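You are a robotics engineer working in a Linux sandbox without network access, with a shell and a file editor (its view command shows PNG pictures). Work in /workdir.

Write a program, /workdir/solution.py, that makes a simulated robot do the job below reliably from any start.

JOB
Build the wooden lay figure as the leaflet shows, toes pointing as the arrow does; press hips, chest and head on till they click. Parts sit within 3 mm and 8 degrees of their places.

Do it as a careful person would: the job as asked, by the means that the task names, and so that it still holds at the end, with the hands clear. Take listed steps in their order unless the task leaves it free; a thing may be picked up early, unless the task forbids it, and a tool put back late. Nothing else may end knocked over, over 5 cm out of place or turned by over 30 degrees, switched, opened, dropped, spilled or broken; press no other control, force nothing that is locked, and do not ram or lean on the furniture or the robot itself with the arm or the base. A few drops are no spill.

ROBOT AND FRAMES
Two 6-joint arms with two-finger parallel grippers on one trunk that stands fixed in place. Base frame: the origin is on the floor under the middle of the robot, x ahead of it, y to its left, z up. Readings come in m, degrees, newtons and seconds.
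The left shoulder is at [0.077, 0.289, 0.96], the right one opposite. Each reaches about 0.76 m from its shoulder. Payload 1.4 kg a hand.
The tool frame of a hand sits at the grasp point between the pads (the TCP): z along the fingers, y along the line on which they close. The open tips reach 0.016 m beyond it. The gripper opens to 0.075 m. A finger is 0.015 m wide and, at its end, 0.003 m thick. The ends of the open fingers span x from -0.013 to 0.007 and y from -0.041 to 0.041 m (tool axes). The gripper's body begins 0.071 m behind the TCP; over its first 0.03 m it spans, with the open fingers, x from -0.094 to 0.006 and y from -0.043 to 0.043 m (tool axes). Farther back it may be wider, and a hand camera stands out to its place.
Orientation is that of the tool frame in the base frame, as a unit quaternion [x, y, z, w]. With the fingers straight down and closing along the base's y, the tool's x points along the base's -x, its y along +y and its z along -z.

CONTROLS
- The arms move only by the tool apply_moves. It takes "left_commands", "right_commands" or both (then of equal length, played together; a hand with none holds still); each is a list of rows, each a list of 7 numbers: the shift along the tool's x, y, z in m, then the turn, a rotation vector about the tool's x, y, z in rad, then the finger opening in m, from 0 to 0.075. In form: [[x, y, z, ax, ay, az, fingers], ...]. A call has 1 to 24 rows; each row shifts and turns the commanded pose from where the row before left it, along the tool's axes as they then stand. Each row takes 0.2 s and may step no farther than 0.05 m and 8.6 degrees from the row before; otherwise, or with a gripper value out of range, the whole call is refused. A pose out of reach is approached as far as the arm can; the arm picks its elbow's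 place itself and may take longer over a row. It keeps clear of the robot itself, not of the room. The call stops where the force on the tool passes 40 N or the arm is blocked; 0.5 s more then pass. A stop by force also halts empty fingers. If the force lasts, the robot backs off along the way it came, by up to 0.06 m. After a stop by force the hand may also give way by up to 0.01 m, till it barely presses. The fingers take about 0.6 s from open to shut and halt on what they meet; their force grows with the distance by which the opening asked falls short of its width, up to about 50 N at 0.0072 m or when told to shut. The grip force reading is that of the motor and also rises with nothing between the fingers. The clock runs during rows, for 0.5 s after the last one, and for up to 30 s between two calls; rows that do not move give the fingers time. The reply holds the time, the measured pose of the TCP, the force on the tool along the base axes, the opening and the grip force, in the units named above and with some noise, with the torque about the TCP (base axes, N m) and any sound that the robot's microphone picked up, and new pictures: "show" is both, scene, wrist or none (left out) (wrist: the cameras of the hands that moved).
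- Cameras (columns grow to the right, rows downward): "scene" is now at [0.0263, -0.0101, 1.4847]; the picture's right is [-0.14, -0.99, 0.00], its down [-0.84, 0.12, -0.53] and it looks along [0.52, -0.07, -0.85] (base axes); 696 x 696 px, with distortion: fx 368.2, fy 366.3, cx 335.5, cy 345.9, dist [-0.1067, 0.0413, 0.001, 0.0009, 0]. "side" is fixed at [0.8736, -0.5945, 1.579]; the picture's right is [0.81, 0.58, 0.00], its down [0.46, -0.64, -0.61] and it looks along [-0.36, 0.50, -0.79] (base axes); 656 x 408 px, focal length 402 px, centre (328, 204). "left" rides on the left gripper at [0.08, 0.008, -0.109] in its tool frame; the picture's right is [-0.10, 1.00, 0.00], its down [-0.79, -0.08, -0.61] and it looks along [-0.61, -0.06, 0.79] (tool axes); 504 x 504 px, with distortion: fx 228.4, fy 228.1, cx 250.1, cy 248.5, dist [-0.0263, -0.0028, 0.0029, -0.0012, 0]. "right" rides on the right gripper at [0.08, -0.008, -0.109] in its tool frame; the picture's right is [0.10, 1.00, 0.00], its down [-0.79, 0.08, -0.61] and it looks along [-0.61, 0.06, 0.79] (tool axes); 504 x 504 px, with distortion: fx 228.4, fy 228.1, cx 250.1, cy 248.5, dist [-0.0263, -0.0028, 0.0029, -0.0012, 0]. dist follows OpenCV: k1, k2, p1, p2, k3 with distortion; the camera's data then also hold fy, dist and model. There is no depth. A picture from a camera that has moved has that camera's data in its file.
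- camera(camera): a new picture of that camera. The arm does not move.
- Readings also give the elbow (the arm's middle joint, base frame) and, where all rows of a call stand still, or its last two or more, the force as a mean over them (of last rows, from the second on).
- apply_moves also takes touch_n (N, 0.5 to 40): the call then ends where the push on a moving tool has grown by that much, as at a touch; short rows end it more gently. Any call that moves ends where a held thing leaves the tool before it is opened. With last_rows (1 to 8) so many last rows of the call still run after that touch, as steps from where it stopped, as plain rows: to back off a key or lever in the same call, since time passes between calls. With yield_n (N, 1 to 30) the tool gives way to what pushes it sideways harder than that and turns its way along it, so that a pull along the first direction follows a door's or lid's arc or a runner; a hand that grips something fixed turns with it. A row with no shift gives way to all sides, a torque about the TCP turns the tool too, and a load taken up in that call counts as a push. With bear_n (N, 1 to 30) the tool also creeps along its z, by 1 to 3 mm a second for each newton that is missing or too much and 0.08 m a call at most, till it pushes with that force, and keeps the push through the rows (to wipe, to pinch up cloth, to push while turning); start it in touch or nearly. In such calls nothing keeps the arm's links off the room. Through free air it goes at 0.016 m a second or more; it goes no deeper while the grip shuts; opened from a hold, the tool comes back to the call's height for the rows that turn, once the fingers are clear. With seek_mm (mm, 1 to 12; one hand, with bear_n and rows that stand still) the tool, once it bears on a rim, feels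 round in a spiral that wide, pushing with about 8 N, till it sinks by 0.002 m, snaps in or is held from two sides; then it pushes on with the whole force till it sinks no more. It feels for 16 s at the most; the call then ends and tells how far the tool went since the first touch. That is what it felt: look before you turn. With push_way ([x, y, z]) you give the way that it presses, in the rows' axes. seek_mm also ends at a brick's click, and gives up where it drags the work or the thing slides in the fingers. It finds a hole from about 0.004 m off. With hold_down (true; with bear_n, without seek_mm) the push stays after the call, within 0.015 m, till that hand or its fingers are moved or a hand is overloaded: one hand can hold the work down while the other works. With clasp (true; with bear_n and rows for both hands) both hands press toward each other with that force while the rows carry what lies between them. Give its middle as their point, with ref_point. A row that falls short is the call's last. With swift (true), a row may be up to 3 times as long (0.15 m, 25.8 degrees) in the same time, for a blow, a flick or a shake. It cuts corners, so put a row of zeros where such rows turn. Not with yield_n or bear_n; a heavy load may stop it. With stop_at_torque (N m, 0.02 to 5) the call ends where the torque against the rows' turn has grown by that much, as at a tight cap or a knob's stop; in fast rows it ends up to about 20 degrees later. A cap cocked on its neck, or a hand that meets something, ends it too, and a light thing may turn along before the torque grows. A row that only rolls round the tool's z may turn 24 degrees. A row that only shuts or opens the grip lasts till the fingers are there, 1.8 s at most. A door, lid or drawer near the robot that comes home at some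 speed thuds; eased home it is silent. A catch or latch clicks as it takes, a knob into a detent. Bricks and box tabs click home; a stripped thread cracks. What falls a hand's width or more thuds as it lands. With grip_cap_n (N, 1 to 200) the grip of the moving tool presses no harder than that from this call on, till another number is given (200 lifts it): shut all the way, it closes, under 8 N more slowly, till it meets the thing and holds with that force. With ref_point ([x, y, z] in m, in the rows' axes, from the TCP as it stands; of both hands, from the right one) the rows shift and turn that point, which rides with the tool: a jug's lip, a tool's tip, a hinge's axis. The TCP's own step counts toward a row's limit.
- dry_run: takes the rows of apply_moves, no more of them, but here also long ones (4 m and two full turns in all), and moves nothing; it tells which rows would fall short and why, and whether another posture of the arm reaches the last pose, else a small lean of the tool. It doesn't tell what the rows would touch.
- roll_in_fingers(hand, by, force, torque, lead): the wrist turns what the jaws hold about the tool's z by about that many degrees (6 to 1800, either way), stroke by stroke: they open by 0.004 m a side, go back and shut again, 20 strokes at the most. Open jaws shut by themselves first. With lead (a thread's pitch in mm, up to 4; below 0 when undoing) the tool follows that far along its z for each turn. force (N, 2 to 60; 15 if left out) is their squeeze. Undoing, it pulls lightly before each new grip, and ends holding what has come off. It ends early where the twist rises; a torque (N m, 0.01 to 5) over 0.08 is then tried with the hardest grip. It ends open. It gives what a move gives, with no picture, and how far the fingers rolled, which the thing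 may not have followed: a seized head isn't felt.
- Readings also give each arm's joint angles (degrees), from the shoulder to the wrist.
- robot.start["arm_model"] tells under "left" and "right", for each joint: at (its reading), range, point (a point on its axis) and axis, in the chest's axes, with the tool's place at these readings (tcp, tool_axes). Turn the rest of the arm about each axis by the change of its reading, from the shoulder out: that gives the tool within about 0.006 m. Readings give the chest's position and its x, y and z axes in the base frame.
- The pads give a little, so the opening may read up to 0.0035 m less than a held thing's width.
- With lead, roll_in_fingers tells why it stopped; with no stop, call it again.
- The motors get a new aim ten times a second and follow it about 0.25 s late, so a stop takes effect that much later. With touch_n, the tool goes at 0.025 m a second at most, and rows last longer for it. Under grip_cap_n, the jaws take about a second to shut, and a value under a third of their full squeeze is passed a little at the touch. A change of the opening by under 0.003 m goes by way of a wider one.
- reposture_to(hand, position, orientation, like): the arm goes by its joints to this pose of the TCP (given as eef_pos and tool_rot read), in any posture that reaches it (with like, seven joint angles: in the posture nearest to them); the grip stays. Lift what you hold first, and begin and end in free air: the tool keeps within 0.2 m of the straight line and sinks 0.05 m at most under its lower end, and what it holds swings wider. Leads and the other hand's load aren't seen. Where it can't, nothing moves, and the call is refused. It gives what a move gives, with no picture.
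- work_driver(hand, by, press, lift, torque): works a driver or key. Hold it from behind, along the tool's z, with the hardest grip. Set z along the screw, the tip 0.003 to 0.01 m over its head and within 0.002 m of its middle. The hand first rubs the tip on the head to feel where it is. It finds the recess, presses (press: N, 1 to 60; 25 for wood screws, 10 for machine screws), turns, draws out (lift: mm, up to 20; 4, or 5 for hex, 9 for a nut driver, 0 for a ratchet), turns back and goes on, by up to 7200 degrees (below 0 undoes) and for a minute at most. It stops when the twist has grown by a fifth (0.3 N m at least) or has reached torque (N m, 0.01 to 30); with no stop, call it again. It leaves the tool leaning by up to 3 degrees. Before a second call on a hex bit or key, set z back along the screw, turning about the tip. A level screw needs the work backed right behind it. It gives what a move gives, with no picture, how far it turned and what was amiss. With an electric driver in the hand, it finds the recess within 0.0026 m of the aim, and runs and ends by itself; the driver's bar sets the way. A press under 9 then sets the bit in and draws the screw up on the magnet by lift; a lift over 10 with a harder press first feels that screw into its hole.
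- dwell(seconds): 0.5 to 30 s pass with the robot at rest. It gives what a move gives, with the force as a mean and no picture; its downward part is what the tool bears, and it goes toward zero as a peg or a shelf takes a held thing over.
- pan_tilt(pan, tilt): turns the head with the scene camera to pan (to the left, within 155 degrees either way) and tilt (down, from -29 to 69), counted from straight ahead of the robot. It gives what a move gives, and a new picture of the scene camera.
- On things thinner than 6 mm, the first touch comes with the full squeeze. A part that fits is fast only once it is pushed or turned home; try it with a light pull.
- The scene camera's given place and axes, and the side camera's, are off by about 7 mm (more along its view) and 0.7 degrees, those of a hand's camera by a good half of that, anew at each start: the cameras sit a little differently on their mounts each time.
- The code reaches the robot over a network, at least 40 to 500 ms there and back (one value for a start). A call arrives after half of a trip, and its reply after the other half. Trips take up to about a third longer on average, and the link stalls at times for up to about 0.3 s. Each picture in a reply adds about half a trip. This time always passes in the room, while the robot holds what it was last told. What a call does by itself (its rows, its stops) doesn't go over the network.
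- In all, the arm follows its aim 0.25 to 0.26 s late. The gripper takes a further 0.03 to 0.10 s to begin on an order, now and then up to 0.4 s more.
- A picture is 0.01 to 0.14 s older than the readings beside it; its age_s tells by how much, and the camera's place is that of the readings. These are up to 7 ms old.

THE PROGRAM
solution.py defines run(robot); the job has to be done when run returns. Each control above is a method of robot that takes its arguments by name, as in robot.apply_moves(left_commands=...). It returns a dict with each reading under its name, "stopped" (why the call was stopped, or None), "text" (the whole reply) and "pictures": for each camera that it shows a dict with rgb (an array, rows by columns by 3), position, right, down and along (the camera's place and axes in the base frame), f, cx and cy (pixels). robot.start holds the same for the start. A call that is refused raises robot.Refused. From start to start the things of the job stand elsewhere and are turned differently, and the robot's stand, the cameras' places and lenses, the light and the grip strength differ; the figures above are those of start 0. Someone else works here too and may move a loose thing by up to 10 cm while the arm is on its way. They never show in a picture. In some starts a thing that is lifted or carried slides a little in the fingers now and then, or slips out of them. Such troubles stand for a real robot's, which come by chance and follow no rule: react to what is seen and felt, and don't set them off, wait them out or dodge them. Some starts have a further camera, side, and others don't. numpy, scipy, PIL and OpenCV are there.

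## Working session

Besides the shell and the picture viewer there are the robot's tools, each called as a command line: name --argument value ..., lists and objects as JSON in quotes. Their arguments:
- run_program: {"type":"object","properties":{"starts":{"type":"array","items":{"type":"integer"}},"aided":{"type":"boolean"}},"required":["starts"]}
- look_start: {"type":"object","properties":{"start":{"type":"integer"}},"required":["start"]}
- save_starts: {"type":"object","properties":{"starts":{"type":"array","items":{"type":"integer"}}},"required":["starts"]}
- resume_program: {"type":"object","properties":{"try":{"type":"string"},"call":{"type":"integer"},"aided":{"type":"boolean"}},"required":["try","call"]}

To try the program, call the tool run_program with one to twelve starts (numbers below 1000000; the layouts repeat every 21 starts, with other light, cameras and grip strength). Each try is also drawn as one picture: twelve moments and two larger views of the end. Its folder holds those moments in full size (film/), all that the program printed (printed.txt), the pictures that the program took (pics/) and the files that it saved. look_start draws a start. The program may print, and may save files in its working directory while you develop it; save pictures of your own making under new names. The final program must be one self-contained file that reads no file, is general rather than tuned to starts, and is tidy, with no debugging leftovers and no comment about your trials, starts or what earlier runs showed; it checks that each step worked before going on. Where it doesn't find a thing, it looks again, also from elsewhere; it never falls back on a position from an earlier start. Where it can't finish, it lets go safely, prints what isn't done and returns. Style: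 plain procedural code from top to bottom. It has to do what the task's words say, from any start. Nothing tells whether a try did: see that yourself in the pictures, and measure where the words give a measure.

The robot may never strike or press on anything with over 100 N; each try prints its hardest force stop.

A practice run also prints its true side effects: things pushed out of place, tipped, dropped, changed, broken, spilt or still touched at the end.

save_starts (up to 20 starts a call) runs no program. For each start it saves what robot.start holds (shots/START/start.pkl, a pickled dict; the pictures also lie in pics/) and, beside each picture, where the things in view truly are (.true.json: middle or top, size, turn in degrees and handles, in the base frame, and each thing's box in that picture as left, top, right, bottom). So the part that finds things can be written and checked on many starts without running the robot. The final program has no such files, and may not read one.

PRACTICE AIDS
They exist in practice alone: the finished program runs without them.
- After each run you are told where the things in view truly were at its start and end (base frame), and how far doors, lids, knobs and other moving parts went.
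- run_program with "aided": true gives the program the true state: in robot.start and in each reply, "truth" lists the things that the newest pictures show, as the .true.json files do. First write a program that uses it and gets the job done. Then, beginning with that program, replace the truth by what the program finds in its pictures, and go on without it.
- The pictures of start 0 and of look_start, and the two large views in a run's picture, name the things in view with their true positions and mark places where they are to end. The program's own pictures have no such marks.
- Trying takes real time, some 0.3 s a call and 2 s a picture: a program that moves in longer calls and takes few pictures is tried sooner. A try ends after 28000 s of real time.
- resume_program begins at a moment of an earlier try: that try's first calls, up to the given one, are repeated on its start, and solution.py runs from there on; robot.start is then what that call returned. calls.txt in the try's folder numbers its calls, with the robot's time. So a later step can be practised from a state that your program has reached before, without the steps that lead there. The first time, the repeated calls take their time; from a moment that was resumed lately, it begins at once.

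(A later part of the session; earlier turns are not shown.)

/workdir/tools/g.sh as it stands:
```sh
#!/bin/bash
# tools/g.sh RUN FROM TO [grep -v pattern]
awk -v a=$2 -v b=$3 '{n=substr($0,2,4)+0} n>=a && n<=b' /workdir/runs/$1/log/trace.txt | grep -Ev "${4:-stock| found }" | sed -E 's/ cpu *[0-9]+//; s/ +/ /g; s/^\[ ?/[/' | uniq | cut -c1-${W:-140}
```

```bash
cd /workdir; cat src/65_motion.py src/70_plan.py
```

```text
# ---------------------------------------------------------------------------------------------------- moving

USUAL_SAG = np.array([0, .2, .1, 0, 0, 0]) * DEG
MOST_LAG = 9.7 * DEG


def read_pose(reply, hand):
    T = shift(reply[hand + '_eef_pos'])
    T[:3, :3] = Rotation.from_quat(reply[hand + '_tool_rot']).as_matrix()
    return T


def note(reply):
    """Takes a reply's readings into the estimate."""
    for hand in HANDS:
        q = joints_for(hand, read_pose(reply, hand))
        travelled = q - world.joints.get(hand, q)
        age_play(hand, travelled)
        world.sag[hand] = USUAL_SAG + (world.sag[hand] - USUAL_SAG) * np.exp(-norm(travelled) / (40 * DEG))
        world.joints[hand], world.opening[hand] = q, reply[hand + '_opening']
    world.sounds += re.findall('snap|click|pop', str(reply.get('heard')))
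    world.reply = reply
    return reply


def take_command(hand):
    """Makes the pose at which the tool stands its commanded pose."""
    reply = world.reply
    world.aim[hand], world.sent[hand] = world.joints[hand], read_pose(reply, hand)
    try:
        note(world.robot.reposture_to(hand=hand, position=reply[hand + '_eef_pos'], orientation=reply[hand + '_tool_rot'],
                                      like=reply[hand + '_joint angles']))
    except world.robot.Refused:
        pass


def command(hand, q, push=None):
    """What to ask of the soft joints for the true posture q, with the tool pushing with the given force."""
    F = frames(hand, q)
    twists = joint_twists(F)
    push = world.push[hand] if push is None else push
    give = (push @ twists[:3] + np.cross(F[-1, :3, 3], push) @ twists[3:]) / STIFFNESS
    give /= max(1, abs(give).max() / MOST_LAG)
    return q - world.x[six(OFFSETS[hand])] - world.x[six(PLAYS[hand])] - world.sag[hand] + give


def rows_to(hand, tools):
    """Rows that lead the commanded pose through these poses; the robot counts in steps of 0.1 mm."""
    rows = []
    for tool in tools:
        step = np.round(difference(inverse(world.sent[hand]) @ tool, np.eye(4)), 4)
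        world.sent[hand] = world.sent[hand] @ nudged(np.eye(4), step)
        rows.append([*step.tolist(), world.grip[hand]])
    return rows


def mount(thing, step, height=0.):
    anchor(thing, 'mounted', step, pose(step) @ shift(UP * height), spread([.3, .3, 1], [.7, .7, 4 * (thing.shape.ways > 0)]))
    step.thing, step.good, thing.step = thing, False, None


def note_fall(thing):
    """A thing has left the fingers: it is taken to be on its rod or on the table below, till a look tells."""
    world.push[thing.parent], thing.doubted = np.zeros(3), True
    if thing.step:
        mount(thing, thing.step)
    else:
        set_loose(thing, shift(UP * (MAT_TOP - pose(thing)[Z, 3])) @ pose(thing), 5, 5)


def send(rows, **options):
    """Plays rows for one or both hands. After a stop, their commands start anew from where they stand."""
    reply = note(world.robot.apply_moves(**{hand + '_commands': rows[hand] for hand in rows}, **options))
    trouble = reply['stopped']
    for hand in HANDS:
        thing = held(hand)
        if reply['stopped'] and hand in rows:
            world.aim[hand], world.sent[hand] = world.joints[hand], read_pose(reply, hand)
        if thing and not world.grip[hand] and (world.opening[hand] < max(thing.move.width - .008, .001) or 'left the tool' in str(trouble)):
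            note_fall(thing)
            trouble = f'the {thing.kind} slipped out of the fingers'
    if trouble:
        raise Setback(trouble)
    return reply


def play(hand, commands, opening=None, **options):
    """Leads the arm's command through these joint angles, each taking one row or as many as it needs."""
    world.grip[hand] = world.grip[hand] if opening is None else float(np.clip(opening, 0, WIDEST))
    path = [world.aim[hand]]
    for q in commands:
        tools = frames(hand, np.linspace(path[-1], q, 9))[:, -1]
        steps = np.array([difference(a, b) for a, b in zip(tools[1:], tools)])
        count = int(8 * max(norm(steps[:, :3]).max() / .045, norm(steps[:, 3:]).max() / (8 * DEG))) + 1
        path += list(np.linspace(path[-1], q, count + 1)[1:])
    tools = frames(hand, np.array(path[1:]))[:, -1]
    for i in range(0, len(tools), 24):
        send({hand: rows_to(hand, tools[i:i + 24])}, **options)
    world.aim[hand] = path[-1]


def set_fingers(hand, opening, **options):
    play(hand, [world.aim[hand]], opening, **options)


def travel(hand, goal, opening=None):
    """Takes the arm to a posture by a free way."""
    if held(hand) or opening and clearance(hand, true_joints(hand)[None], opening, room_spheres())[0] < 2 * LEAST_GAP:
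        opening = None
    way = route(hand, goal, opening or world.opening[hand])
    play(hand, [world.aim[hand]] + [command(hand, q) for q in np.repeat(way, 2, axis=0)[:-1]], opening)
    if norm(difference(pose(hand), true_frames(hand, goal)[-1]) / spread(25, 10)) > 1:
        world.aim[hand] = world.joints[hand]
        raise Setback(f'the {hand} arm did not arrive')


def glide(hand, tool, learn=0., push=None, pace=1.):
    """Moves the tool straight to a pose, so smoothly that the joints trail their commands evenly.
    The share learn of what they trail by is asked for on top from then on. Returns how far off the tool ends."""
    goal = solve(hand, tool)
    start, end = frames(hand, np.array([world.aim[hand], command(hand, goal, push)]))[:, -1]
    change = difference(end, start)
    t = np.linspace(0, 1, int(2 * np.sqrt(max(norm(change[:3]), .1 * norm(change[3:])) / MM) / pace) + 4)[1:]
    play(hand, joints_for(hand, np.array([nudged(start, change * s) for s in t * t * (3 - 2 * t)])))
    world.sag[hand] = np.clip(world.sag[hand] + learn * (true_joints(hand) - goal), -3 * DEG, 3 * DEG)
    return (inverse(tool) @ pose(hand))[:3, 3]


def relax(hand):
    """Takes away most of what the tool pushes with; the rest keeps it from pulling."""
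    play(hand, np.linspace(world.aim[hand], command(hand, true_joints(hand)), 6)[1:-1])


def back(tool, distance):
    """A tool pose drawn back along its fingers."""
    return tool @ shift(0, 0, -distance)


def go_home(*hands):
    """Takes the arms out of the way; the other arm goes first if it bars the way."""
    for hand in hands:
        if sweep_length(true_joints(hand), HOME[hand]) > .04:
            try:
                travel(hand, HOME[hand], WIDEST)
            except NoWay:
                for mover in OTHER[hand], hand:
                    travel(mover, HOME[mover], WIDEST)


def look(*cameras):
    """New views from the scene camera or from the given hands, with the arms at rest."""
    rows = {h: [[0.] * 6 + [world.grip[h]]] for h in HANDS if h in cameras or 'scene' in cameras}
    reply = send(rows, show='scene' if 'scene' in cameras else 'wrist')
    return [classify(new_view(camera, reply['pictures'][camera])) for camera in cameras]


def behind(eye, points, spheres):
    """Whether any of the spheres stands between the eye and one of the points."""
    rays, offsets = unit(points - eye), spheres[:, :3] - eye
    along = np.clip(rays @ offsets.T, 0, norm(points - eye)[:, None] - .01)
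    return (norm(offsets - along[..., None] * rays[:, None]) < spheres[:, 3]).any()


def viewpoint(hand, probes, preference, spheres, screens=(), hiders=NOTHING):
    """The posture that shows the probes to the hand's camera; preference(directions, distances) is a further cost."""
    target, screens = probes.mean(0), [(pose(world.mat), LEAFLET), *screens]
    swing, tilt, below, distance = grid(np.arange(-90, 91, 15) * DEG, np.arange(-15, 76, 10) * DEG,
                                        np.array([8, 20, 30]) * DEG, [.14, .18, .22, .28, .35, .45]).T
    tools = aimed(heading(target - SHOULDER[hand]) + swing, tilt)
    directions = (tools @ turn(Y, -below))[:, :3, Z]
    eyes = target - directions * distance[:, None]
    q = solve(hand, shift(eyes) @ tools @ shift(-LENS[hand]))
    cost = strain(hand, q) + preference(directions, distance) + (30 * DEG - below)
    order = np.argsort(cost)[:np.isfinite(cost).sum()]
    for some in np.array_split(order, len(order) // 60 + 1):
        for i in some[clearance(hand, q[some], WIDEST, spheres) > TRAVEL_GAP] if len(some) else ():
            if not screened(eyes[i], probes, screens, .004).any() and not behind(eyes[i], probes, hiders):
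                return q[i]
    raise NoWay(f'the {hand} hand has no place to look from')


# ---------------------------------------------------------------------------------------------------- planning grips

PADS = np.array([(0, 0, 7), (1, 0, 10), (2, 0, 12.5)]) * MM
TILTS = np.r_[np.arange(-180, 180, 15), 8, 22, 38, 49, 52, 55, 57.5, 62] * DEG
FINE_TILTS, ROLLS = np.arange(-180, 180, 4) * DEG, np.arange(-30, 31, 15) * DEG
SPARE, APPROACH, HOVER, ENGAGED, WELL_ENGAGED = .02, .055, .025, .012, .02
SLIDING = ('foot', 'upper arm', 'forearm', 'hand')
SNUG = np.array([0, 0, 0, 2 * MM])
REGRIP_COST, MAKESHIFT_COST, ASKEW_COST, CROSSING_COST = 5, 10, 8, 20
STAND_PLACE, STAND_RADIUS = np.array([.42, 0, MAT_TOP]), .062


def leaflet_steps():
    """The seats in the leaflet's order, each fixed to its base. length is how far the rod or pin stands out beyond it.
    Feet and arm parts slide down by themselves: led all the way, they would jam or lever the trunk off."""
    rigid = new_thing('seat').at

    def step(kind, base, seat, length, press=False):
        return Record(kind=kind, parent=next(t for t in world.things if t.kind == base), T=seat, at=rigid, length=length,
                      press=press, slides=kind in SLIDING, thing=None, presses=0, good=False, mends=0, failures=[])
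    legs = [step(kind, 'stand', rod @ shift(0, 0, z), LEG_ROD_LENGTH - z)
            for kind, z in (('foot', 0), ('shin', .013), ('knee', .0622), ('thigh', .0762)) for rod in LEG_RODS]
    trunk = [step('hips', 'stand', shift(0, 0, .150), .013, True), step('waist', 'hips', shift(0, 0, .030), .026),
             step('chest', 'hips', shift(0, 0, .0437), .0123, True), step('head', 'chest', shift(0, 0, .0533), .011, True)]
    arms = [step(kind, 'chest', rod @ shift(0, 0, z), ARM_ROD_LENGTH - z)
            for kind, z in (('upper arm', .009), ('forearm', .051), ('hand', .086)) for rod in ARM_RODS]
    return legs + trunk + arms


def alike(shape):
    """The turns that leave a shape as it is."""
    turns = turn(Z, np.linspace(0, 2 * np.pi, shape.ways or 24, endpoint=False))
    return np.r_[turns, turns @ shift(0, 0, shape.height) @ turn(X, np.pi)] if shape.flips else turns


def grips_of(thing, tight=False):
    """For each place to grip a thing: tool poses in its frame, by symmetry and by tilt, and their costs.
    tight: the grips for a thing that lies awkwardly, which leave less room, may be rolled, or go from end to end."""
    grips, shape = [], thing.shape
    places = [(*place, 0) for place in (*shape.grips, *shape.makeshifts)]
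    if tight and shape.height < WIDEST - SPARE:
        places.append((shape.middle / MM, (0,), shape.height / MM, 90))
    tilts, rolls, spare, approach = (FINE_TILTS, ROLLS, .014, .03) if tight else (TILTS, [0], SPARE, APPROACH)
    for i, (point, azimuths, width, upturn) in enumerate(places):
        azimuths = azimuths or (range(0, 360 // shape.ways, 15) if shape.ways else [0])
        azimuth, roll, tilt, pad = grid(np.array(azimuths) * DEG, rolls, tilts, range(len(PADS))).T
        holds = alike(shape)[:, None] @ shift(np.array(point) * MM) @ turn(Z, azimuth) @ turn(X, roll + upturn * DEG) \
            @ aimed(0, tilt) @ shift(-PADS[pad.astype(int)])
        grips.append(Record(index=i, width=width * MM, opening=width * MM + spare, approach=approach, holds=holds,
                            cost=.5 * pad ** 2 + 5 * abs(roll), makeshift=i >= len(shape.grips)))
    return grips


def worst_costs(hand, stations, opening, spheres):
    """The highest cost, by strain and tightness, met at a series of stations, each an array of tool poses.
    It is infinite where one is out of reach or touches something."""
    postures = np.zeros((len(stations),) + stations[0].shape[:-2] + (6,))
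    strains, tightness = np.zeros((2,) + postures.shape[1:-1])
    for q, tools in zip(postures, stations):
        ok = np.isfinite(strains)
        q[ok] = solve(hand, tools[ok])
        strains[ok] = np.maximum(strains[ok], strain(hand, q[ok]))
    for q in postures:
        ok = np.isfinite(strains + tightness)
        if ok.any():
            gap = clearance(hand, q[ok], opening, spheres)
            tightness[ok] = np.maximum(tightness[ok], np.where(gap > LEAST_GAP, 2 * np.exp((LEAST_GAP - gap) / .005), np.inf))
    return strains + tightness


def pick_costs(hand, thing, T, tools, grip, ignore=()):
    """The costs of taking up, or of putting down, a thing that rests at T with these tool poses."""
    spheres = np.vstack([room_spheres([thing, *ignore]), moved(T, thing.shape.spheres) - [0, 0, 0, LEAST_GAP]])
    tools = T @ tools
    stations = [tools, back(tools, grip.approach), back(tools, grip.approach / 2), shift(UP * .03) @ tools]
    return worst_costs(hand, stations, grip.opening, spheres)


def thread_costs(hand, thing, step, tools, width):
    """The costs of threading a thing held with these tool poses, and how far above its seat it has to be let go.
    The arm should be able to make up for a thing that sits askew, and should not work on a rod that leans away from it."""
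    seat, spheres, opening = pose(step), room_spheres([thing]) - SNUG, width + SPARE / 2
    engaged = 0 if step.press else max(step.length - (WELL_ENGAGED if step.slides else ENGAGED), 0)
    heights = np.linspace(step.length + HOVER, engaged, 4)
    cost = worst_costs(hand, [seat @ shift(0, 0, z) @ tools for z in heights], opening, spheres)
    drop, going = np.full(cost.shape, engaged, float), np.isfinite(cost)
    for z in np.array([100, 80, 60, 45, 35, 25, 15, 8, 2]) * MM:
        if z < engaged and not step.slides:
            going[going] = worst_costs(hand, [seat @ shift(0, 0, z) @ tools[going]], opening, spheres) < cost[going] + 2
            drop[going] = z
    ok = np.isfinite(cost)
    freed = seat @ shift(drop[ok, None] * UP) @ tools[ok]
    cost[ok] = np.maximum(cost[ok], worst_costs(hand, [freed @ shift(0, 0, -z) for z in (.02, .04)], opening, spheres))
    lean = np.arccos(np.clip(-(seat @ tools)[..., Z, Z], -1, 1))
    cost += shunned(step, hand, tools) + step.press * (lean / (25 * DEG)) ** 2
    askew = seat @ shift(heights[[0, -1], None] * UP)[:, None] @ tools[ok]
    askew = np.array([askew @ shift(PADS[0]) @ turn(Y, angle * DEG) @ shift(-PADS[0]) for angle in (-4, 4)])
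    cost[ok] += ASKEW_COST * np.isinf(strain(hand, solve(hand, askew))).any((0, 1))
    return cost + CROSSING_COST * (seat[Y, Z] * SIDE[hand] < -.2) + drop / .02 * (not step.slides), drop


def room_round(spots, spheres):
    return (norm(spots[:, None, :2] - spheres[:, :2]) - spheres[:, 3]).min(1)


def free_rests(thing, count, orientations=None):
    """Poses for a thing on the mat with room round them, spread over where the hands work best."""
    orientations = resting_poses(thing.shape, 1 if upright(pose(thing)) else 8) if orientations is None else orientations
    spots = grid(np.arange(.32, .62, .02), np.arange(-.4, .41, .02), [MAT_TOP])
    radius = norm(thing.shape.points - thing.shape.middle).max() + .008
    spheres = np.vstack([room_spheres([thing]), chain(STAND_PLACE, STAND_PLACE + [.05, 0, 0], STAND_RADIUS + .015, .02),
                         moved(pose(world.mat), chain((.09, 0, 0), (.09, .4, 0), .04, .02))])
    room = room_round(spots, spheres) - radius
    wishes = np.array([(.38, -.2), (.38, .2), (.44, -.3), (.44, .3), (.54, -.14), (.54, .14)])[:count]
    wishes += world.random.normal(size=wishes.shape) * .01
    cost = np.where(on_mat(spots, -min(radius, .04) - .025) & (room > .008), .3 * np.exp(-room / .025), np.inf)
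    rests = [shift(spots[(cost + norm(spots[:, :2] - wish)).argmin()]) @ T for wish in wishes if np.isfinite(cost.min())
             for T in orientations]
    return [rest for rest in rests if sphere_gap(moved(rest, thing.shape.spheres), spheres) > .01]


def new_move(cost, hand, grip, hold, rest=None):
    return Record(cost=cost, hand=hand, width=grip.width, opening=grip.opening, approach=grip.approach, hold=hold, rest=rest)


def cheapest(moves):
    return min(moves, key=lambda move: move.cost, default=Record(cost=np.inf))


def take_costs(hand, thing, grip):
    return pick_costs(hand, thing, pose(thing), grip.holds, grip) + shunned(thing, hand, grip.holds)


def best_move(ways, takes, puts):
    """The cheapest of the hands and grips, given the costs of taking and of putting for each of them."""
    moves = []
    for (hand, grip), take, put in zip(ways, takes, puts):
        cost = take.min(0) + put + grip.cost
        k = cost.argmin()
        moves.append(new_move(cost[k], hand, grip, grip.holds[take[:, k].argmin(), k]))
    return cheapest(moves)


def plan_move(thing, put_costs):
    """How to take a thing to its goal, if need be by way of a rest from which it can be gripped better."""
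    ways = [(hand, grip) for grip in grips_of(thing) for hand in HANDS]
    takes, puts = [take_costs(hand, thing, grip) for hand, grip in ways], [put_costs(hand, grip) for hand, grip in ways]
    moves = [best_move(ways, takes, puts)]
    if moves[0].cost > REGRIP_COST + 3 and any(np.isfinite(take).any() for take in takes):
        for rest in free_rests(thing, 4):
            there = [pick_costs(hand, thing, rest, grip.holds, grip) for hand, grip in ways]
            first, second = best_move(ways, takes, [cost.min(0) for cost in there]), best_move(ways, there, puts)
            if second.cost < moves[0].cost - 3:
                first.cost, first.rest = (first.cost + second.cost) / 2 + REGRIP_COST + 3 * (1 - rest[Z, Z]), rest
                moves.append(first)
    return cheapest(moves)


def plan_shift(thing, rests, tight=False):
    """How to take a thing to any of the rests."""
    moves = []
    for hand, grip in [(hand, grip) for grip in grips_of(thing, tight) for hand in HANDS]:
        take = take_costs(hand, thing, grip) + grip.cost
        usable = [k for k in np.argsort(take.min(0))[:150] if np.isfinite(take[:, k].min())]
        take, holds = take[:, usable], grip.holds[:, usable]
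        for rest in rests if usable else ():
            cost = take.min(0) + pick_costs(hand, thing, rest, holds, grip).min(0) + 3 * (1 - rest[Z, Z])
            k = cost.argmin()
            moves.append(new_move(cost[k], hand, grip, holds[take[:, k].argmin(), k], rest))
    return cheapest(moves)


def shunned(thing, hand, tools):
    """A cost for tool poses like those that have failed on this thing or seat."""
    cost = np.zeros(tools.shape[:-2])
    for failed_hand, failed in thing.failures:
        cost += 5 * (failed_hand == hand) * np.exp(-norm((pose(thing) @ tools - failed)[..., :3, Z]) / .4)
    return cost


def plan_step(steps):
    """The best next move for the open steps of one kind; with two alike, the other is kept in mind."""
    things = [t for t in world.things if t.kind == steps[0].kind and t.state == 'loose']
    known = {}

    def put_costs(j, hand, grip):
        if (j, hand, grip.index) not in known:
            known[j, hand, grip.index] = thread_costs(hand, things[0], steps[j], grip.holds, grip.width)[0].min(0)
        return known[j, hand, grip.index] + MAKESHIFT_COST * grip.makeshift
    moves = [[plan_move(t, partial(put_costs, j)) for j in range(len(steps))] for t in things]
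    costs = np.minimum([[move.cost for move in row] for row in moves], 100)
    pairs = costs[::-1, ::-1] if costs.shape == (2, 2) else 0
    i, j = np.unravel_index((1.01 * costs + pairs).argmin(), costs.shape)
    return things[i], steps[j], moves[i][j]
```

```bash
cd /workdir; W=170 tools/g.sh 032_start23 0 470 "stock| found |  fit|aim |lower|mouth"
```

```text
[2 2s] recover
[2 2s] survey
[48 119s] stand@[0.497, 0.053, 0.739] lean0 hips@[0.373, -0.338, 0.739] lean0 waist@[0.419, -0.451, 0.739] lean0 chest@[0.7, -0.247, 0.739] lean0 head@[0.495, -0.5, 0.73]
[48 119s] left [-0.4 0.09 0.16 2.43 0.28 1.01] [ 1.56 -0.43 0.09]
[48 119s] right [-0.35 2.43 -3.02 6.85 1.92 -1.19] [2.63 4.94 1.3 ]
[52 129s] place_stand
[52 129s] pick upper arm@[0.407, 0.036, 0.739] lean0 left cost 0.7 tilt 8 REST
[58 147s] miss [-0.6 1.04 -1.14]
[59 149s] miss [-0.19 1.01 -0.49]
[63 155s] put_down upper arm@[0.405, 0.038, 0.759] lean1 
[70 173s] stand to [ 0.42 -0. 0.74] 0.5840430664390618
[70 173s] pick stand@[0.502, 0.054, 0.739] lean0 left cost 0.6 tilt 30 REST
[76 187s] miss [ 0.93 -0.15 0.06]
[80 194s] put_down stand@[0.499, 0.058, 0.759] lean1 
[87 209s] pick foot@[0.385, 0.124, 0.739] lean0 left cost 3.1 tilt 15
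[93 252s] miss [ 0.2 0.3 -0.87]
[97 258s] thread foot@[0.384, 0.124, 0.764] lean3 foot seat [0.416, 0.024, 0.759]
[108 285s] seat foot@[0.415, 0.023, 0.894] lean1 foot seat [0.416, 0.024, 0.759] 
[111 290s] ['heard: thud'] None
[113 294s] seated foot [-0.07 -0.5 ]
[113 294s] pick foot@[0.561, 0.393, 0.738] lean99 left cost 17.2 tilt 105 REST
[120 326s] miss [ 0.35 -1.01 -5.61]
[121 328s] miss [-0.51 -0.76 -1.13]
[125 335s] put_down foot@[0.564, 0.393, 0.766] lean97 
[133 355s] pick foot@[0.471, 0.246, 0.747] lean95 left cost 16.9 tilt 90 REST
[139 382s] miss [-0.97 0.95 -1.2 ]
[140 384s] miss [-0.74 0.87 -0.47]
[144 391s] put_down foot@[0.468, 0.246, 0.769] lean96 
[151 405s] pick foot@[0.472, 0.247, 0.747] lean98 left cost 16.8 tilt 90 REST
[157 429s] miss [-0.06 -0.63 -1.42]
[161 435s] put_down foot@[0.469, 0.247, 0.769] lean99 
[168 449s] make_room foot@[0.472, 0.25, 0.746] lean95
[168 449s] pick foot@[0.472, 0.25, 0.746] lean95 left cost 9.6 tilt 65 REST
[175 468s] miss [-1.38 -0.91 -0.45]
[179 475s] put_down foot@[0.471, 0.25, 0.771] lean94 
[186 491s] pick foot@[0.589, 0.109, 0.747] lean90 left cost 17.0 tilt 60 REST
[192 515s] miss [-3.04 -0.39 0.86]
[193 516s] miss [-1.58 -0.29 1.17]
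[197 524s] put_down foot@[0.585, 0.112, 0.768] lean91 
[204 540s] pick foot@[0.491, 0.236, 0.746] lean90 left cost 14.8 tilt 75
[211 569s] miss [ 1.52 -1.21 -3.76]
[212 571s] miss [ 0.69 -0.82 -3.44]
[213 572s] miss [ 0.47 -2.08 -4.01]
[214 574s] miss [ 0.23 -2.84 -3.39]
[214 574s] SETBACK the fingers do not get to the foot
[214 574s] CAUGHT the fingers do not get to the foot
[214 574s] recover
[219 584s] pick foot@[0.491, 0.236, 0.747] lean95 left cost 17.8 tilt 105 REST
[225 610s] miss [-1.14 -1.28 -0.27]
[226 611s] miss [-0.66 -0.97 -0.41]
[230 619s] put_down foot@[0.487, 0.238, 0.767] lean95 
[238 638s] pick foot@[0.472, 0.247, 0.746] lean95 left cost 17.9 tilt 90 REST
[244 660s] miss [-0.12 0.81 -0.2 ]
[248 667s] put_down foot@[0.469, 0.248, 0.769] lean96 
[255 680s] pick foot@[0.471, 0.249, 0.746] lean96 left cost 17.9 tilt 90 REST
[261 706s] miss [ 0.23 -0.88 -1.31]
[262 708s] miss [ 0.03 -0.98 -1.24]
[263 709s] miss [ 0.43 -0.41 -1.02]
[267 717s] put_down foot@[0.473, 0.249, 0.767] lean96 
[274 730s] pick foot@[0.473, 0.249, 0.746] lean96 left cost 17.9 tilt 90 REST
[280 756s] miss [-0.57 -0.47 -1.62]
[281 758s] miss [-0.57 -0.38 -1.47]
[285 765s] put_down foot@[0.472, 0.251, 0.767] lean97 
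[292 779s] pick foot@[0.472, 0.249, 0.746] lean97 left cost 18.0 tilt 90 REST
[299 807s] miss [-0.98 -1.59 -1.57]
[300 808s] miss [-0.72 -1.31 -1.07]
[301 810s] miss [-0.68 -1.29 -0.78]
[302 812s] miss [-0.45 0.49 0.89]
[306 819s] put_down foot@[0.467, 0.25, 0.767] lean96 
[314 838s] pick foot@[0.491, 0.23, 0.747] lean96 left cost 17.6 tilt 105 REST
[320 863s] miss [-0.02 1.02 0.18]
[324 871s] put_down foot@[0.489, 0.231, 0.769] lean97 
[332 890s] pick foot@[0.473, 0.245, 0.747] lean97 left cost 17.8 tilt 90 REST
[338 911s] miss [-0.21 -0.26 0.27]
[342 918s] put_down foot@[0.469, 0.246, 0.77] lean99 
[349 931s] pick foot@[0.471, 0.249, 0.746] lean95 left cost 17.9 tilt 90 REST
[355 953s] miss [-0.57 -0.65 -1.54]
[356 955s] miss [-0. 0.57 -1.4 ]
[358 957s] [] stopped in row 1 (left hand): the held thing left the tool; the commanded pose is now the measured one
[358 959s] SETBACK stopped in row 1 (left hand): the held thing left the tool; the commanded pose is now the measured one
[358 959s] CAUGHT stopped in row 1 (left hand): the held thing left the tool; the commanded pose is now the measured one
[358 959s] recover
[368 980s] pick foot@[0.483, 0.258, 0.746] lean94 left cost 18.8 tilt 120 REST
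[374 1001s] miss [-1.55 0.89 -0.17]
[376 1008s] SETBACK the fingers did not shut on the foot
[376 1008s] CAUGHT the fingers did not shut on the foot
[376 1008s] recover
[436 1140s] pick foot@[0.475, 0.272, 0.746] lean97 left cost 19.6 tilt 135 REST
[442 1167s] miss [-1.71 1.12 0.24]
[443 1168s] miss [-1.2 -0.27 -0.12]
[447 1176s] put_down foot@[0.472, 0.271, 0.772] lean98 
[454 1193s] pick foot@[0.473, 0.247, 0.746] lean86 left cost 10.7 tilt 49 REST
[460 1222s] miss [ 1.57 4.59 -16.09]
[461 1225s] miss [ 1.18 4.8 -14.96]
[462 1227s] miss [ 1.05 5.62 -14.52]
[463 1230s] miss [ 1.34 5.51 -13.82]
[463 1230s] SETBACK the fingers do not get to the foot
[463 1230s] CAUGHT the fingers do not get to the foot
[463 1230s] recover
[464 1230s] [] stopped in row 4 (left hand): the force on the tool passed its limit at 40 N (the readings are from after the stop); the commanded pose is now the measured
[464 1231s] SETBACK stopped in row 4 (left hand): the force on the tool passed its limit at 40 N (the readings are from after the stop); the commanded pose is now the mea
[464 1231s] CAUGHT stopped in row 4 (left hand): the force on the tool passed its limit at 40 N (the readings are from after the stop); the commanded pose is now the meas
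[464 1231s] recover
[469 1242s] pick foot@[0.473, 0.247, 0.747] lean94 left cost 19.3 tilt 135 REST
```

```bash
cd /workdir; cat src/20_parts.py; sed -n 1,60p src/57_recognise.py; W=170 tools/g.sh 032_start23 470 760 "stock| found |  fit|aim |lower|mouth|miss"
```

```text
# ---------------------------------------------------------------------------------------------------- the parts
# Each part's frame has its origin at the mouth of its bore and z along the bore. The figure faces -y.

def lathe(radii, heights, squash=1., sides=24):
    """Vertices of a turned piece. Millimetres in, metres out; a pair of heights is spread evenly."""
    z = np.linspace(*heights, len(radii)) if len(heights) == 2 else heights
    a = np.arange(sides) * 2 * np.pi / sides
    return np.array([(r * np.cos(t), r * np.sin(t) * squash, h) for r, h in zip(radii, z) for t in a]) * MM


def ball(centre, radius):
    a = np.linspace(.15, np.pi - .15, 11)
    return lathe(radius * np.sin(a), -radius * np.cos(a)) + centre


def spheres_in(points):
    """A few spheres that fill a convex piece to within 2 mm of its surface."""
    planes = facets(points, SIX_SIDES)
    step = max(1.5 * MM, np.ptp(points, axis=0).max() / 30)
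    cells = grid(*[(a + b) / 2 + step * np.arange(-n, n + 1) for a, b in zip(points.min(0), points.max(0))
                   for n in [int((b - a) / 2 / step)]])
    depth = -np.max([cells @ p[:3] + p[3] for p in planes], axis=0)
    inner = np.c_[cells, depth][depth > .55 * depth.max()]
    skin = np.r_[cells[(depth > 0) & (depth < step)], points[::3]]
    covers = np.array([norm(skin - s[:3]) < s[3] + 2 * MM for s in inner])
    chosen = []
    while covers.sum(1).max() > len(skin) / 300:
        chosen.append(covers.sum(1).argmax())
        covers = covers[:, ~covers[chosen[-1]]]
    return inner[chosen] + [0, 0, 0, .5 * MM]


def shape(pieces, ways, grips, makeshifts=(), leans=((X, 90),), rods=(), pins=(), flips=False, bored=True):
    """ways: how many turns about z look alike (0: any). grips: (point in mm, azimuths in degrees or None, width).
    makeshifts: further grips, in which it may turn. leans: the ways it can lie other than upright (axis, degrees).
    flips: whether it is the same upside down. bored: whether its bore goes right through."""
    points = np.vstack([p for _, p in pieces])
    spheres = [spheres_in(p) for m, p in pieces if m != BARE]
    spheres += [chain(a, b, r, 2 * r) for a, b, r in list(rods) + list(pins)]
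    return Record(pieces=pieces, ways=ways, grips=grips, makeshifts=makeshifts, leans=leans, rods=rods, flips=flips,
                  bored=bored, points=points, spheres=np.vstack(spheres), height=points[:, Z].max(),
                  middle=(points.min(0) + points.max(0)) / 2)


FOOT_SECTIONS = [(12, 3.5, 3.2, 7), (8, 6.4, 5.4, 12.5), (1, 7.3, 6.5, 13), (-6, 7.8, 6.2, 13), (-12, 8.1, 7, 10.8),
                 (-18, 8.3, 8.1, 7.8), (-24, 6.4, 5.6, 6.6), (-30, 3.6, 3.6, 4.8)]
FOOT = np.array([(s * w, y, z) for y, low, high, top in FOOT_SECTIONS for s in (-1, 1)
                 for w, z in ((low, 0), (low, top / 2), (high, top))]) * MM
ARROW = np.array([(-11.5, -36.5, 20), (11.5, -36.5, 20), (0, -52.5, 20)]) * MM
LEG_RODS = [shift(s * .018, 0, .020) for s in (-1, 1)]
ARM_RODS = [shift(s * .0329, 0, .043) @ turn(Y, s * 28 * DEG) for s in (-1, 1)]
LEG_ROD_LENGTH, ARM_ROD_LENGTH, ROD_RADIUS = .143, .097, .002
CROSSWISE = (0, 90, 180, 270)

SHAPES = {
    'stand': shape([(DARK, lathe([62, 62, 56.5], [5.5, 14.3, 20.2], sides=72)), (BARE, ARROW)], 1,
                   [((s * 18, 0, 148), None, 4) for s in (-1, 1)], leans=(),
                   rods=[(T[:3, 3], apply(T, UP * LEG_ROD_LENGTH), ROD_RADIUS) for T in LEG_RODS], bored=False),
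    'foot': shape([(LIGHT, FOOT)], 1, [((0, y, z), (90, 270), 16) for y, z in ((2, 7), (-6, 7), (-15, 5.5))],
                  [((0, -9, 4.7), (0, 180), 42)], leans=((Y, 90), (Y, -90), (Y, 180))),
    'shin': shape([(LIGHT, lathe([5.5, 6.1, 6.7, 7.2, 7.6, 8.05, 8.2, 7.8, 6.3], [0, 49.2]))], 0, [((0, 0, 33), None, 17)]),
    'knee': shape([(DARK, lathe([5.2, 6.6, 7.6, 8.1, 8.3, 8.1, 7.6, 6.6, 5.2], [0, 14]))], 0, [((0, 0, 7), None, 17)],
                  flips=True),
    'thigh': shape([(LIGHT, lathe([6.6, 7.6, 8.6, 9.4, 10, 10.5, 10.5, 9.9, 8.3], [0, 54.2]))], 0, [((0, 0, 36), None, 22)]),
    'hips': shape([(LIGHT, lathe([23.7, 26.8, 29.5, 29.8, 29.6, 28, 25, 21.8, 10.5], [0, 30], .55, 40))], 2,
                  [((0, 0, 45), CROSSWISE, 6), ((0, 0, 14), (0, 180), 33)], pins=[(UP * .03, UP * .054, .0035)], bored=False),
    'waist': shape([(DARK, lathe([8.7, 10.6, 11.8, 12.5, 12.8, 12.5, 11.8, 10.6, 8.7], [0, 13.7]))], 0,
                   [((0, 0, 7), None, 26)], leans=((X, 45), (X, 90)), flips=True),
    'chest': shape([(LIGHT, lathe([18.3, 21, 24.5, 27, 28.5, 28.8, 27.3, 14.3], [0, 7.7, 15.4, 23, 30.7, 38.4, 46, 53.3], .6, 40))]
                   + [(DARK, ball(T[:3, 3], 9.4)) for T in ARM_RODS], 2,
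                   [((0, 0, 39), (0, 180), 34.5), ((0, 0, 60), None, 5)],
                   rods=[(apply(T, UP * .009), apply(T, UP * ARM_ROD_LENGTH), ROD_RADIUS) for T in ARM_RODS],
                   pins=[(UP * .053, UP * .062, .0025)], bored=False),
    'head': shape([(LIGHT, lathe([6, 8.8, 10.8, 12.6, 13.6, 13.3, 11.3, 8.1, 4.2],
                                 [13, 14.5, 18, 23.3, 29.6, 35.8, 41.1, 44.7, 46])),
                   (DARK, lathe([7.5, 6.4], [0, 14]))], 0, [((0, 0, 31), None, 27)], bored=False),
    'upper arm': shape([(LIGHT, lathe([6.2, 7.2, 7.8, 7.85, 7.85, 7.65, 7.3, 6.8, 6.3], [0, 31.3])),
                        (DARK, lathe([4.9, 6.7, 7.1, 6.7, 5.2], [31.3, 42]))], 0,
                       [((0, 0, 18), None, 16), ((0, 0, 36.5), None, 14)]),
    'forearm': shape([(LIGHT, lathe([5.7, 6.6, 6.8, 6.7, 6.4, 6, 5.7, 5.2, 4.7], [0, 35.2]))], 0,
                     [((0, 0, 17), None, 13), ((0, 0, 29), None, 11)]),
    'hand': shape([(LIGHT, lathe([5.4, 6.5, 7.9, 8.5, 8.9, 8.6, 8.05, 6.7, 3.2], [0, 29.2], .75))], 2,
                  [((0, 0, 16), (0,), 14)], [((0, 0, 16), (30, 60, 75, 90, 105, 120, 150), 16.5)], bored=False),
}
KIT = ['stand', 'hips', 'waist', 'chest', 'head'] + 2 * ['foot', 'shin', 'knee', 'thigh', 'upper arm', 'forearm', 'hand']



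# ---------------------------------------------------------------------------------------------------- finding parts

SCAN_LINES, AROUND = (np.arange(10) + .5) / 10, turn(Z, (np.arange(20) + .5) * np.pi / 10)[:, :2, X]
NEARBY = grid(np.arange(-4, 5), np.arange(-4, 5), [0]) * 3 * MM
CROSS = cv2.getStructuringElement(cv2.MORPH_CROSS, (3, 3))
WORST_MISFIT = .7
SIGNS = {LIGHT: np.array([1, 0]), DARK: np.array([0, 1]), BARE: np.array([0, -1])}


def upright(T):
    return T[Z, Z] > .99


def sharpness(view, place):
    """Pixels per metre."""
    return view.focal[0] / project(view, place[None])[1][0]


def turned_alike(shape, A, B):
    """Whether two poses of a shape differ by less than 40 degrees, its symmetries aside."""
    return np.einsum('ij,nij->n', A[:3, :3], (B @ alike(shape))[:, :3, :3]).max() > 1 + 2 * np.cos(40 * DEG)


def laid_down(shape, T):
    """These orientations, with the shape resting on z = 0 and its middle over the origin."""
    offset = -apply(T, shape.middle)
    offset[..., Z] = -apply(T, shape.points)[..., Z].min(-1, initial=0)
    return shift(offset) @ T


def resting_poses(shape, count):
    """The ways in which a shape can rest: upright in steps of 15 or 30 degrees, and lying in so many directions if count > 1."""
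    standing = turn(Z, np.arange(0, 360 // shape.ways, 15 if count > 12 else 30) * DEG if shape.ways else np.zeros(1))
    yaws = turn(Z, np.arange(count) * 2 * np.pi / count)
    return laid_down(shape, np.concatenate([standing] + [yaws @ turn(axis, angle * DEG) for axis, angle in shape.leans if count > 1]))


def evidence(view):
    """For each pixel, from -1 to 1, how much it speaks for light and for dark wood that no known thing explains."""
    signs = cv2.dilate(np.dstack(view.material[:2]), CROSS) / np.float32(127.5) - 1
    size = int(view.focal[0] * .06 / max(view.T[Z, 3] - MAT_TOP, .15))
    floor = cv2.morphologyEx(np.uint8((view.material[BARE] < 150) | (view.material[BLACK] > 200)),
                             cv2.MORPH_OPEN, np.ones((size, size)))
    floor = cv2.dilate(floor, np.ones((7, 7)))
    rows, columns = np.nonzero(floor)
    if len(rows):
        floor[rows, columns] = ~on_mat(to_level(view, np.c_[columns, rows], MAT_TOP), .003)
    for thing in present():
        for _, points in thing.shape.pieces:
            piece = outline(view, apply(pose(thing, view.joints), points))
            if piece:
                hull = np.int32(np.round(piece.hull))
                cv2.polylines(cv2.fillConvexPoly(floor, hull, 1), [hull], True, 1, 3)
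    signs[floor > 0] = np.minimum(signs[floor > 0], 0)
    return signs


def carve(views, signs):
[482 1281s] put_down foot@[0.467, 0.245, 0.768] lean95 
[489 1294s] pick foot@[0.469, 0.246, 0.748] lean99 left cost 19.5 tilt 135 REST
[501 1331s] put_down foot@[0.47, 0.242, 0.769] lean96 
[508 1344s] pick foot@[0.471, 0.246, 0.748] lean98 left cost 19.3 tilt 135 REST
[521 1379s] put_down foot@[0.464, 0.242, 0.77] lean96 
[528 1393s] pick foot@[0.472, 0.246, 0.747] lean89 left cost 13.2 tilt 52 REST
[537 1426s] SETBACK the fingers do not get to the foot
[537 1426s] CAUGHT the fingers do not get to the foot
[537 1426s] recover
[596 1557s] pick foot@[0.474, 0.247, 0.745] lean94 left cost 19.8 tilt 135 REST
[606 1594s] put_down foot@[0.47, 0.244, 0.77] lean88 
[613 1608s] pick foot@[0.473, 0.245, 0.747] lean95 left cost 19.2 tilt 135 REST
[623 1638s] put_down foot@[0.472, 0.243, 0.77] lean93 
[630 1652s] pick foot@[0.472, 0.246, 0.747] lean98 left cost 19.6 tilt 135 REST
[643 1690s] put_down foot@[0.465, 0.244, 0.772] lean93 
[650 1704s] pick foot@[0.472, 0.246, 0.747] lean89 left cost 19.4 tilt 135 REST
[662 1740s] put_down foot@[0.473, 0.247, 0.773] lean94 
[662 1740s] SETBACK the foot is held too awkwardly
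[662 1740s] CAUGHT the foot is held too awkwardly
[662 1740s] recover
[662 1740s] set_aside foot@[0.473, 0.247, 0.773] lean94
[662 1740s] put_down foot@[0.473, 0.247, 0.773] lean94 
[673 1763s] pick foot@[0.467, 0.233, 0.748] lean103 left cost 20.9 tilt 135 REST
[684 1798s] put_down foot@[0.465, 0.231, 0.773] lean102 
[691 1814s] pick foot@[0.472, 0.247, 0.747] lean90 left cost 19.2 tilt 135 REST
[701 1848s] put_down foot@[0.47, 0.248, 0.772] lean96 
[708 1862s] pick foot@[0.471, 0.246, 0.747] lean93 left cost 19.3 tilt 135 REST
[718 1893s] put_down foot@[0.468, 0.245, 0.771] lean90 
[725 1907s] pick foot@[0.473, 0.245, 0.747] lean90 left cost 15.6 tilt 52 REST
[738 1948s] put_down foot@[0.471, 0.245, 0.763] lean92 
[738 1948s] SETBACK the foot is held too awkwardly
[738 1948s] CAUGHT the foot is held too awkwardly
[738 1948s] set_aside foot@[0.471, 0.245, 0.763] lean92
[738 1948s] put_down foot@[0.471, 0.245, 0.763] lean92 
[746 1966s] end; real 2793 MB 313
```

```bash
cd /workdir; cat tools/show.py; python tools/show.py 3 0.7 - 032_start23:117,119,137,208,210,458 2>&1 | tail -3; ls runs/032_start23/log/*.jpg | head -40
```

```text
# python tools/show.py COLS SCALE crop(x0,y0,x1,y1|-) run:call[,call..] ...
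import sys,glob,cv2; sys.path.insert(0,'/workdir/tools'); from mont import mont
cols,scale,box=int(sys.argv[1]),float(sys.argv[2]),sys.argv[3]; ims=[]
for a in sys.argv[4:]:
    run,calls=a.split(':')
    for c in calls.split(','):
        lo,hi=(map(int,c.split('-')) if '-' in c else (int(c),int(c)))
        for n in range(lo,hi+1):
            for f in sorted(glob.glob((f'/workdir/runs/{run}' if run!='rp' else '/tmp/rp')+f'/log/{n:04d}_*.jpg')):
                im=cv2.imread(f)
                if box!='-': x0,y0,x1,y1=map(int,box.split(',')); im=im[y0:y1,x0:x1].copy()
                cv2.putText(im,run[-7:]+' '+f.split('/')[-1][:-4],(3,14),0,.45,(0,255,255),1); ims.append(im)
mont(ims,cols,'/workdir/view/a.png',scale)
runs/032_start23/log/0054_left.jpg
runs/032_start23/log/0057_left.jpg
runs/032_start23/log/0063_left.jpg
runs/032_start23/log/0065_left.jpg
runs/032_start23/log/0070_left.jpg
runs/032_start23/log/0072_left.jpg
runs/032_start23/log/0075_left.jpg
runs/032_start23/log/0080_left.jpg
runs/032_start23/log/0082_left.jpg
runs/032_start23/log/0087_left.jpg
runs/032_start23/log/0089_left.jpg
runs/032_start23/log/0092_left.jpg
runs/032_start23/log/0097_left.jpg
runs/032_start23/log/0100_left.jpg
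runs/032_start23/log/0100_right.jpg
runs/032_start23/log/0103_left.jpg
runs/032_start23/log/0103_right.jpg
runs/032_start23/log/0108_left.jpg
runs/032_start23/log/0108_right.jpg
runs/032_start23/log/0113_left.jpg
runs/032_start23/log/0113_right.jpg
runs/032_start23/log/0116_left.jpg
runs/032_start23/log/0119_left.jpg
runs/032_start23/log/0125_left.jpg
runs/032_start23/log/0128_left.jpg
runs/032_start23/log/0133_left.jpg
runs/032_start23/log/0135_left.jpg
runs/032_start23/log/0138_left.jpg
runs/032_start23/log/0144_left.jpg
runs/032_start23/log/0146_left.jpg
runs/032_start23/log/0151_left.jpg
runs/032_start23/log/0153_left.jpg
runs/032_start23/log/0156_left.jpg
runs/032_start23/log/0161_left.jpg
runs/032_start23/log/0163_left.jpg
runs/032_start23/log/0168_left.jpg
runs/032_start23/log/0171_left.jpg
runs/032_start23/log/0174_left.jpg
runs/032_start23/log/0179_left.jpg
runs/032_start23/log/0181_left.jpg
```

```bash
cd /workdir; W=900 tools/g.sh 032_start37 0 60 "stock| found |  fit|aim |lower|mouth|miss" | grep "stand@.*hips@" ; W=150 tools/g.sh 032_start37 60 800 "stock| found |  fit|aim |lower|mouth|miss|press [0-9]|push|recover|CAUGHT|seat|thud"
```

```text
[40 102s] stand@[0.445, 0.01, 0.739] lean0 hips@[0.603, -0.104, 0.739] lean0 waist@[0.508, -0.15, 0.739] lean0 chest@[0.721, 0.023, 0.739] lean0 head@[0.806, -0.199, 0.739] lean0 foot@[0.193, 0.115, 0.739] lean0 shin@[0.471, 0.207, 0.739] lean0 knee@[0.528, 0.132, 0.739] lean0 thigh@[0.302, 0.03, 0.739] lean0 upper arm@[0.774, -0.101, 0.739] lean0 forearm@[0.547, -0.029, 0.739] lean0 hand@[0.497, -0.189, 0.739] lean0 foot@[0.371, 0.099, 0.739] lean0 shin@[0.388, 0.216, 0.739] lean0 knee@[0.574, 0.149, 0.739] lean0 thigh@[0.224, 0.078, 0.739] lean0 upper arm@[0.627, -0.187, 0.739] lean0 forearm@[0.637, -0.266, 0.739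] lean0 hand@[0.571, -0.149, 0.739] lean0
[62 150s] pick foot@[0.371, 0.099, 0.739] lean0 left cost 8.5 tilt 0 REST
[72 181s] put_down foot@[0.369, 0.099, 0.762] lean4 
[72 181s] SETBACK the foot is held too awkwardly
[72 181s] set_aside foot@[0.369, 0.099, 0.762] lean4
[72 181s] put_down foot@[0.369, 0.099, 0.762] lean4 
[83 205s] place_stand
[83 205s] pick foot@[0.596, 0.084, 0.743] lean8 left cost 8.5 tilt 22 REST
[92 255s] SETBACK the fingers do not get to the foot
[131 346s] place_stand
[131 346s] pick foot@[0.605, 0.022, 0.739] lean0 left cost 10.4 tilt 49 REST
[142 382s] put_down foot@[0.6, 0.024, 0.755] lean2 
[149 396s] pick foot@[0.398, 0.148, 0.739] lean0 right cost 4.4 tilt 38
[189 490s] make_room foot@[0.192, 0.114, 0.739] lean0
[189 490s] pick thigh@[0.226, 0.076, 0.739] lean0 left cost 1.0 tilt 12 REST
[200 521s] put_down thigh@[0.225, 0.077, 0.765] lean1 
[207 536s] make_room foot@[0.193, 0.113, 0.739] lean0
[207 536s] pick thigh@[0.302, 0.029, 0.739] lean0 left cost 0.9 tilt 4 REST
[217 563s] put_down thigh@[0.298, 0.031, 0.764] lean1 
[224 577s] make_room foot@[0.193, 0.113, 0.739] lean0
[224 577s] pick foot@[0.193, 0.113, 0.739] lean0 left cost 6.6 tilt 36 REST
[235 601s] put_down foot@[0.195, 0.111, 0.769] lean3 
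[243 621s] pick foot@[0.347, 0.106, 0.739] lean0 right cost 2.9 tilt 30
[306 776s] pick shin@[0.386, 0.215, 0.739] lean0 right cost 0.8 tilt 45
[341 863s] pick shin@[0.47, 0.207, 0.739] lean0 right cost 0.9 tilt 52
[373 938s] pick knee@[0.57, 0.149, 0.739] lean0 left cost 2.9 tilt 30
[402 1013s] pick knee@[0.525, 0.133, 0.739] lean0 left cost 3.1 tilt 15
[431 1081s] pick thigh@[0.399, 0.14, 0.739] lean0 left cost 0.6 tilt 22
[459 1147s] pick thigh@[0.342, 0.28, 0.739] lean0 right cost 0.7 tilt 52
[488 1216s] pick hips@[0.603, -0.101, 0.739] lean0 right cost 3.0 tilt 30
[521 1285s] ['heard: snap'] None
[525 1295s] pick waist@[0.508, -0.145, 0.74] lean0 right cost 2.6 tilt 30
[553 1356s] pick chest@[0.717, 0.029, 0.738] lean0 left cost 9.3 tilt 62 REST
[566 1393s] put_down chest@[0.71, 0.03, 0.752] lean1 
[573 1407s] pick chest@[0.461, 0.161, 0.739] lean0 left cost 3.5 tilt 30
[610 1484s] press with left [ 0.01 90. 30. 3.32]
[620 1506s] ['heard: snap'] None
[624 1515s] make_room head@[0.804, -0.194, 0.739] lean0
[624 1515s] pick upper arm@[0.772, -0.096, 0.739] lean0 right cost 8.0 tilt 64 REST
[638 1552s] put_down upper arm@[0.778, -0.097, 0.764] lean5 
[646 1574s] make_room head@[0.804, -0.194, 0.739] lean0
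[646 1574s] SETBACK no grip takes the head to its place
[651 1587s] make_room head@[0.804, -0.195, 0.739] lean0
[651 1587s] SETBACK no grip takes the head to its place
[654 1590s] make_room head@[0.805, -0.195, 0.739] lean0
[654 1590s] SETBACK no grip takes the head to its place
[686 1658s] make_room head@[0.808, -0.196, 0.739] lean0
[686 1658s] SETBACK no grip takes the head to its place
[690 1665s] make_room head@[0.805, -0.195, 0.739] lean0
[690 1665s] SETBACK no grip takes the head to its place
[693 1669s] make_room head@[0.805, -0.195, 0.739] lean0
[693 1669s] SETBACK no grip takes the head to its place
[725 1736s] make_room head@[0.808, -0.196, 0.739] lean0
[725 1736s] SETBACK no grip takes the head to its place
[729 1744s] make_room head@[0.805, -0.195, 0.739] lean0
[729 1744s] SETBACK no grip takes the head to its place
[729 1744s] end; real 2743 MB 247
```

```bash
cd /workdir; W=150 tools/g.sh 032_start40 330 1000 "stock| found |  fit|aim |lower|mouth|miss|press [0-9]|push|recover|CAUGHT|seat|thud"
```

```text
[331 773s] pick thigh@[0.483, 0.371, 0.739] lean0 left cost 0.6 tilt 30
[371 861s] pick thigh@[0.436, 0.159, 0.739] lean0 right cost 0.6 tilt 45
[401 926s] pick hips@[0.413, -0.313, 0.739] lean0 right cost 2.5 tilt 22
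[427 983s] press with right [ 0.01 90. 25. 2.73]
[436 1000s] ['heard: snap'] None
[440 1010s] make_room waist@[0.732, -0.096, 0.739] lean0
[440 1010s] pick chest@[0.698, -0.174, 0.738] lean0 right cost 4.4 tilt 40 REST
[450 1033s] put_down chest@[0.696, -0.174, 0.766] lean1 
[457 1047s] make_room waist@[0.732, -0.096, 0.739] lean0
[457 1047s] SETBACK no grip takes the waist to its place
[461 1056s] make_room waist@[0.732, -0.096, 0.739] lean0
[461 1056s] SETBACK no grip takes the waist to its place
[464 1061s] make_room waist@[0.732, -0.096, 0.739] lean0
[464 1061s] SETBACK no grip takes the waist to its place
[500 1136s] make_room waist@[0.733, -0.096, 0.739] lean0
[500 1136s] SETBACK no grip takes the waist to its place
[504 1145s] make_room waist@[0.731, -0.096, 0.739] lean0
[504 1145s] SETBACK no grip takes the waist to its place
[507 1149s] make_room waist@[0.731, -0.096, 0.739] lean0
[507 1149s] SETBACK no grip takes the waist to its place
[539 1215s] pick waist@[0.73, -0.1, 0.739] lean0 right cost 5.3 tilt 52
[564 1271s] pick chest@[0.46, -0.28, 0.739] lean0 right cost 3.9 tilt 30
[633 1413s] press with right [ 0.01 90. 30. 3.47]
[643 1432s] ['heard: snap'] None
[647 1442s] pick head@[0.539, -0.162, 0.738] lean0 right cost 2.8 tilt 38
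[675 1501s] press with right [ 0. 120. 35. 3.75]
[695 1541s] ['heard: snap'] None
[699 1552s] pick upper arm@[0.418, -0.135, 0.739] lean0 left cost 0.6 tilt 49
[740 1646s] pick upper arm@[0.464, -0.376, 0.739] lean0 right cost 0.8 tilt 30
[769 1711s] pick forearm@[0.574, -0.392, 0.739] lean0 right cost 0.9 tilt 38
[799 1776s] pick forearm@[0.435, -0.199, 0.739] lean0 left cost 0.9 tilt 52
[829 1843s] pick hand@[0.551, -0.346, 0.739] lean0 right cost 2.3 tilt 38
[862 1918s] ['heard: pop'] None
[945 2078s] SETBACK the hand did not find its rod
[948 2086s] set_aside hand@[0.483, -0.127, 1.032] lean30
[948 2086s] put_down hand@[0.483, -0.127, 1.032] lean30 
[949 2090s] SETBACK the right arm did not arrive
[949 2090s] set_aside hand@[0.551, -0.117, 0.742] lean1
[949 2090s] put_down hand@[0.551, -0.117, 0.742] lean1 
[950 2092s] SETBACK the right arm did not arrive
[950 2092s] set_aside hand@[0.55, -0.101, 0.748] lean2
[950 2092s] put_down hand@[0.55, -0.101, 0.748] lean2 
[951 2093s] SETBACK the right arm did not arrive
[951 2093s] set_aside hand@[0.549, -0.099, 0.749] lean2
[951 2093s] put_down hand@[0.549, -0.099, 0.749] lean2 
[952 2099s] SETBACK the right arm did not arrive
[952 2099s] set_aside hand@[0.528, -0.121, 0.753] lean2
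[952 2099s] put_down hand@[0.528, -0.121, 0.753] lean2 
[953 2104s] SETBACK the right arm did not arrive
[953 2104s] set_aside hand@[0.55, -0.098, 0.755] lean3
[953 2104s] put_down hand@[0.55, -0.098, 0.755] lean3 
[954 2106s] SETBACK the right arm did not arrive
[954 2106s] set_aside hand@[0.549, -0.098, 0.751] lean3
[954 2106s] put_down hand@[0.549, -0.098, 0.751] lean3 
[955 2107s] SETBACK the right arm did not arrive
[955 2107s] set_aside hand@[0.55, -0.097, 0.749] lean3
[955 2107s] put_down hand@[0.55, -0.097, 0.749] lean3 
[956 2109s] SETBACK the right arm did not arrive
[956 2109s] set_aside hand@[0.549, -0.097, 0.749] lean3
[956 2109s] put_down hand@[0.549, -0.097, 0.749] lean3 
[957 2113s] SETBACK the right arm did not arrive
[957 2113s] set_aside hand@[0.528, -0.117, 0.756] lean3
[957 2113s] put_down hand@[0.528, -0.117, 0.756] lean3 
[958 2119s] SETBACK the right arm did not arrive
[958 2119s] end; real 3305 MB 251
```

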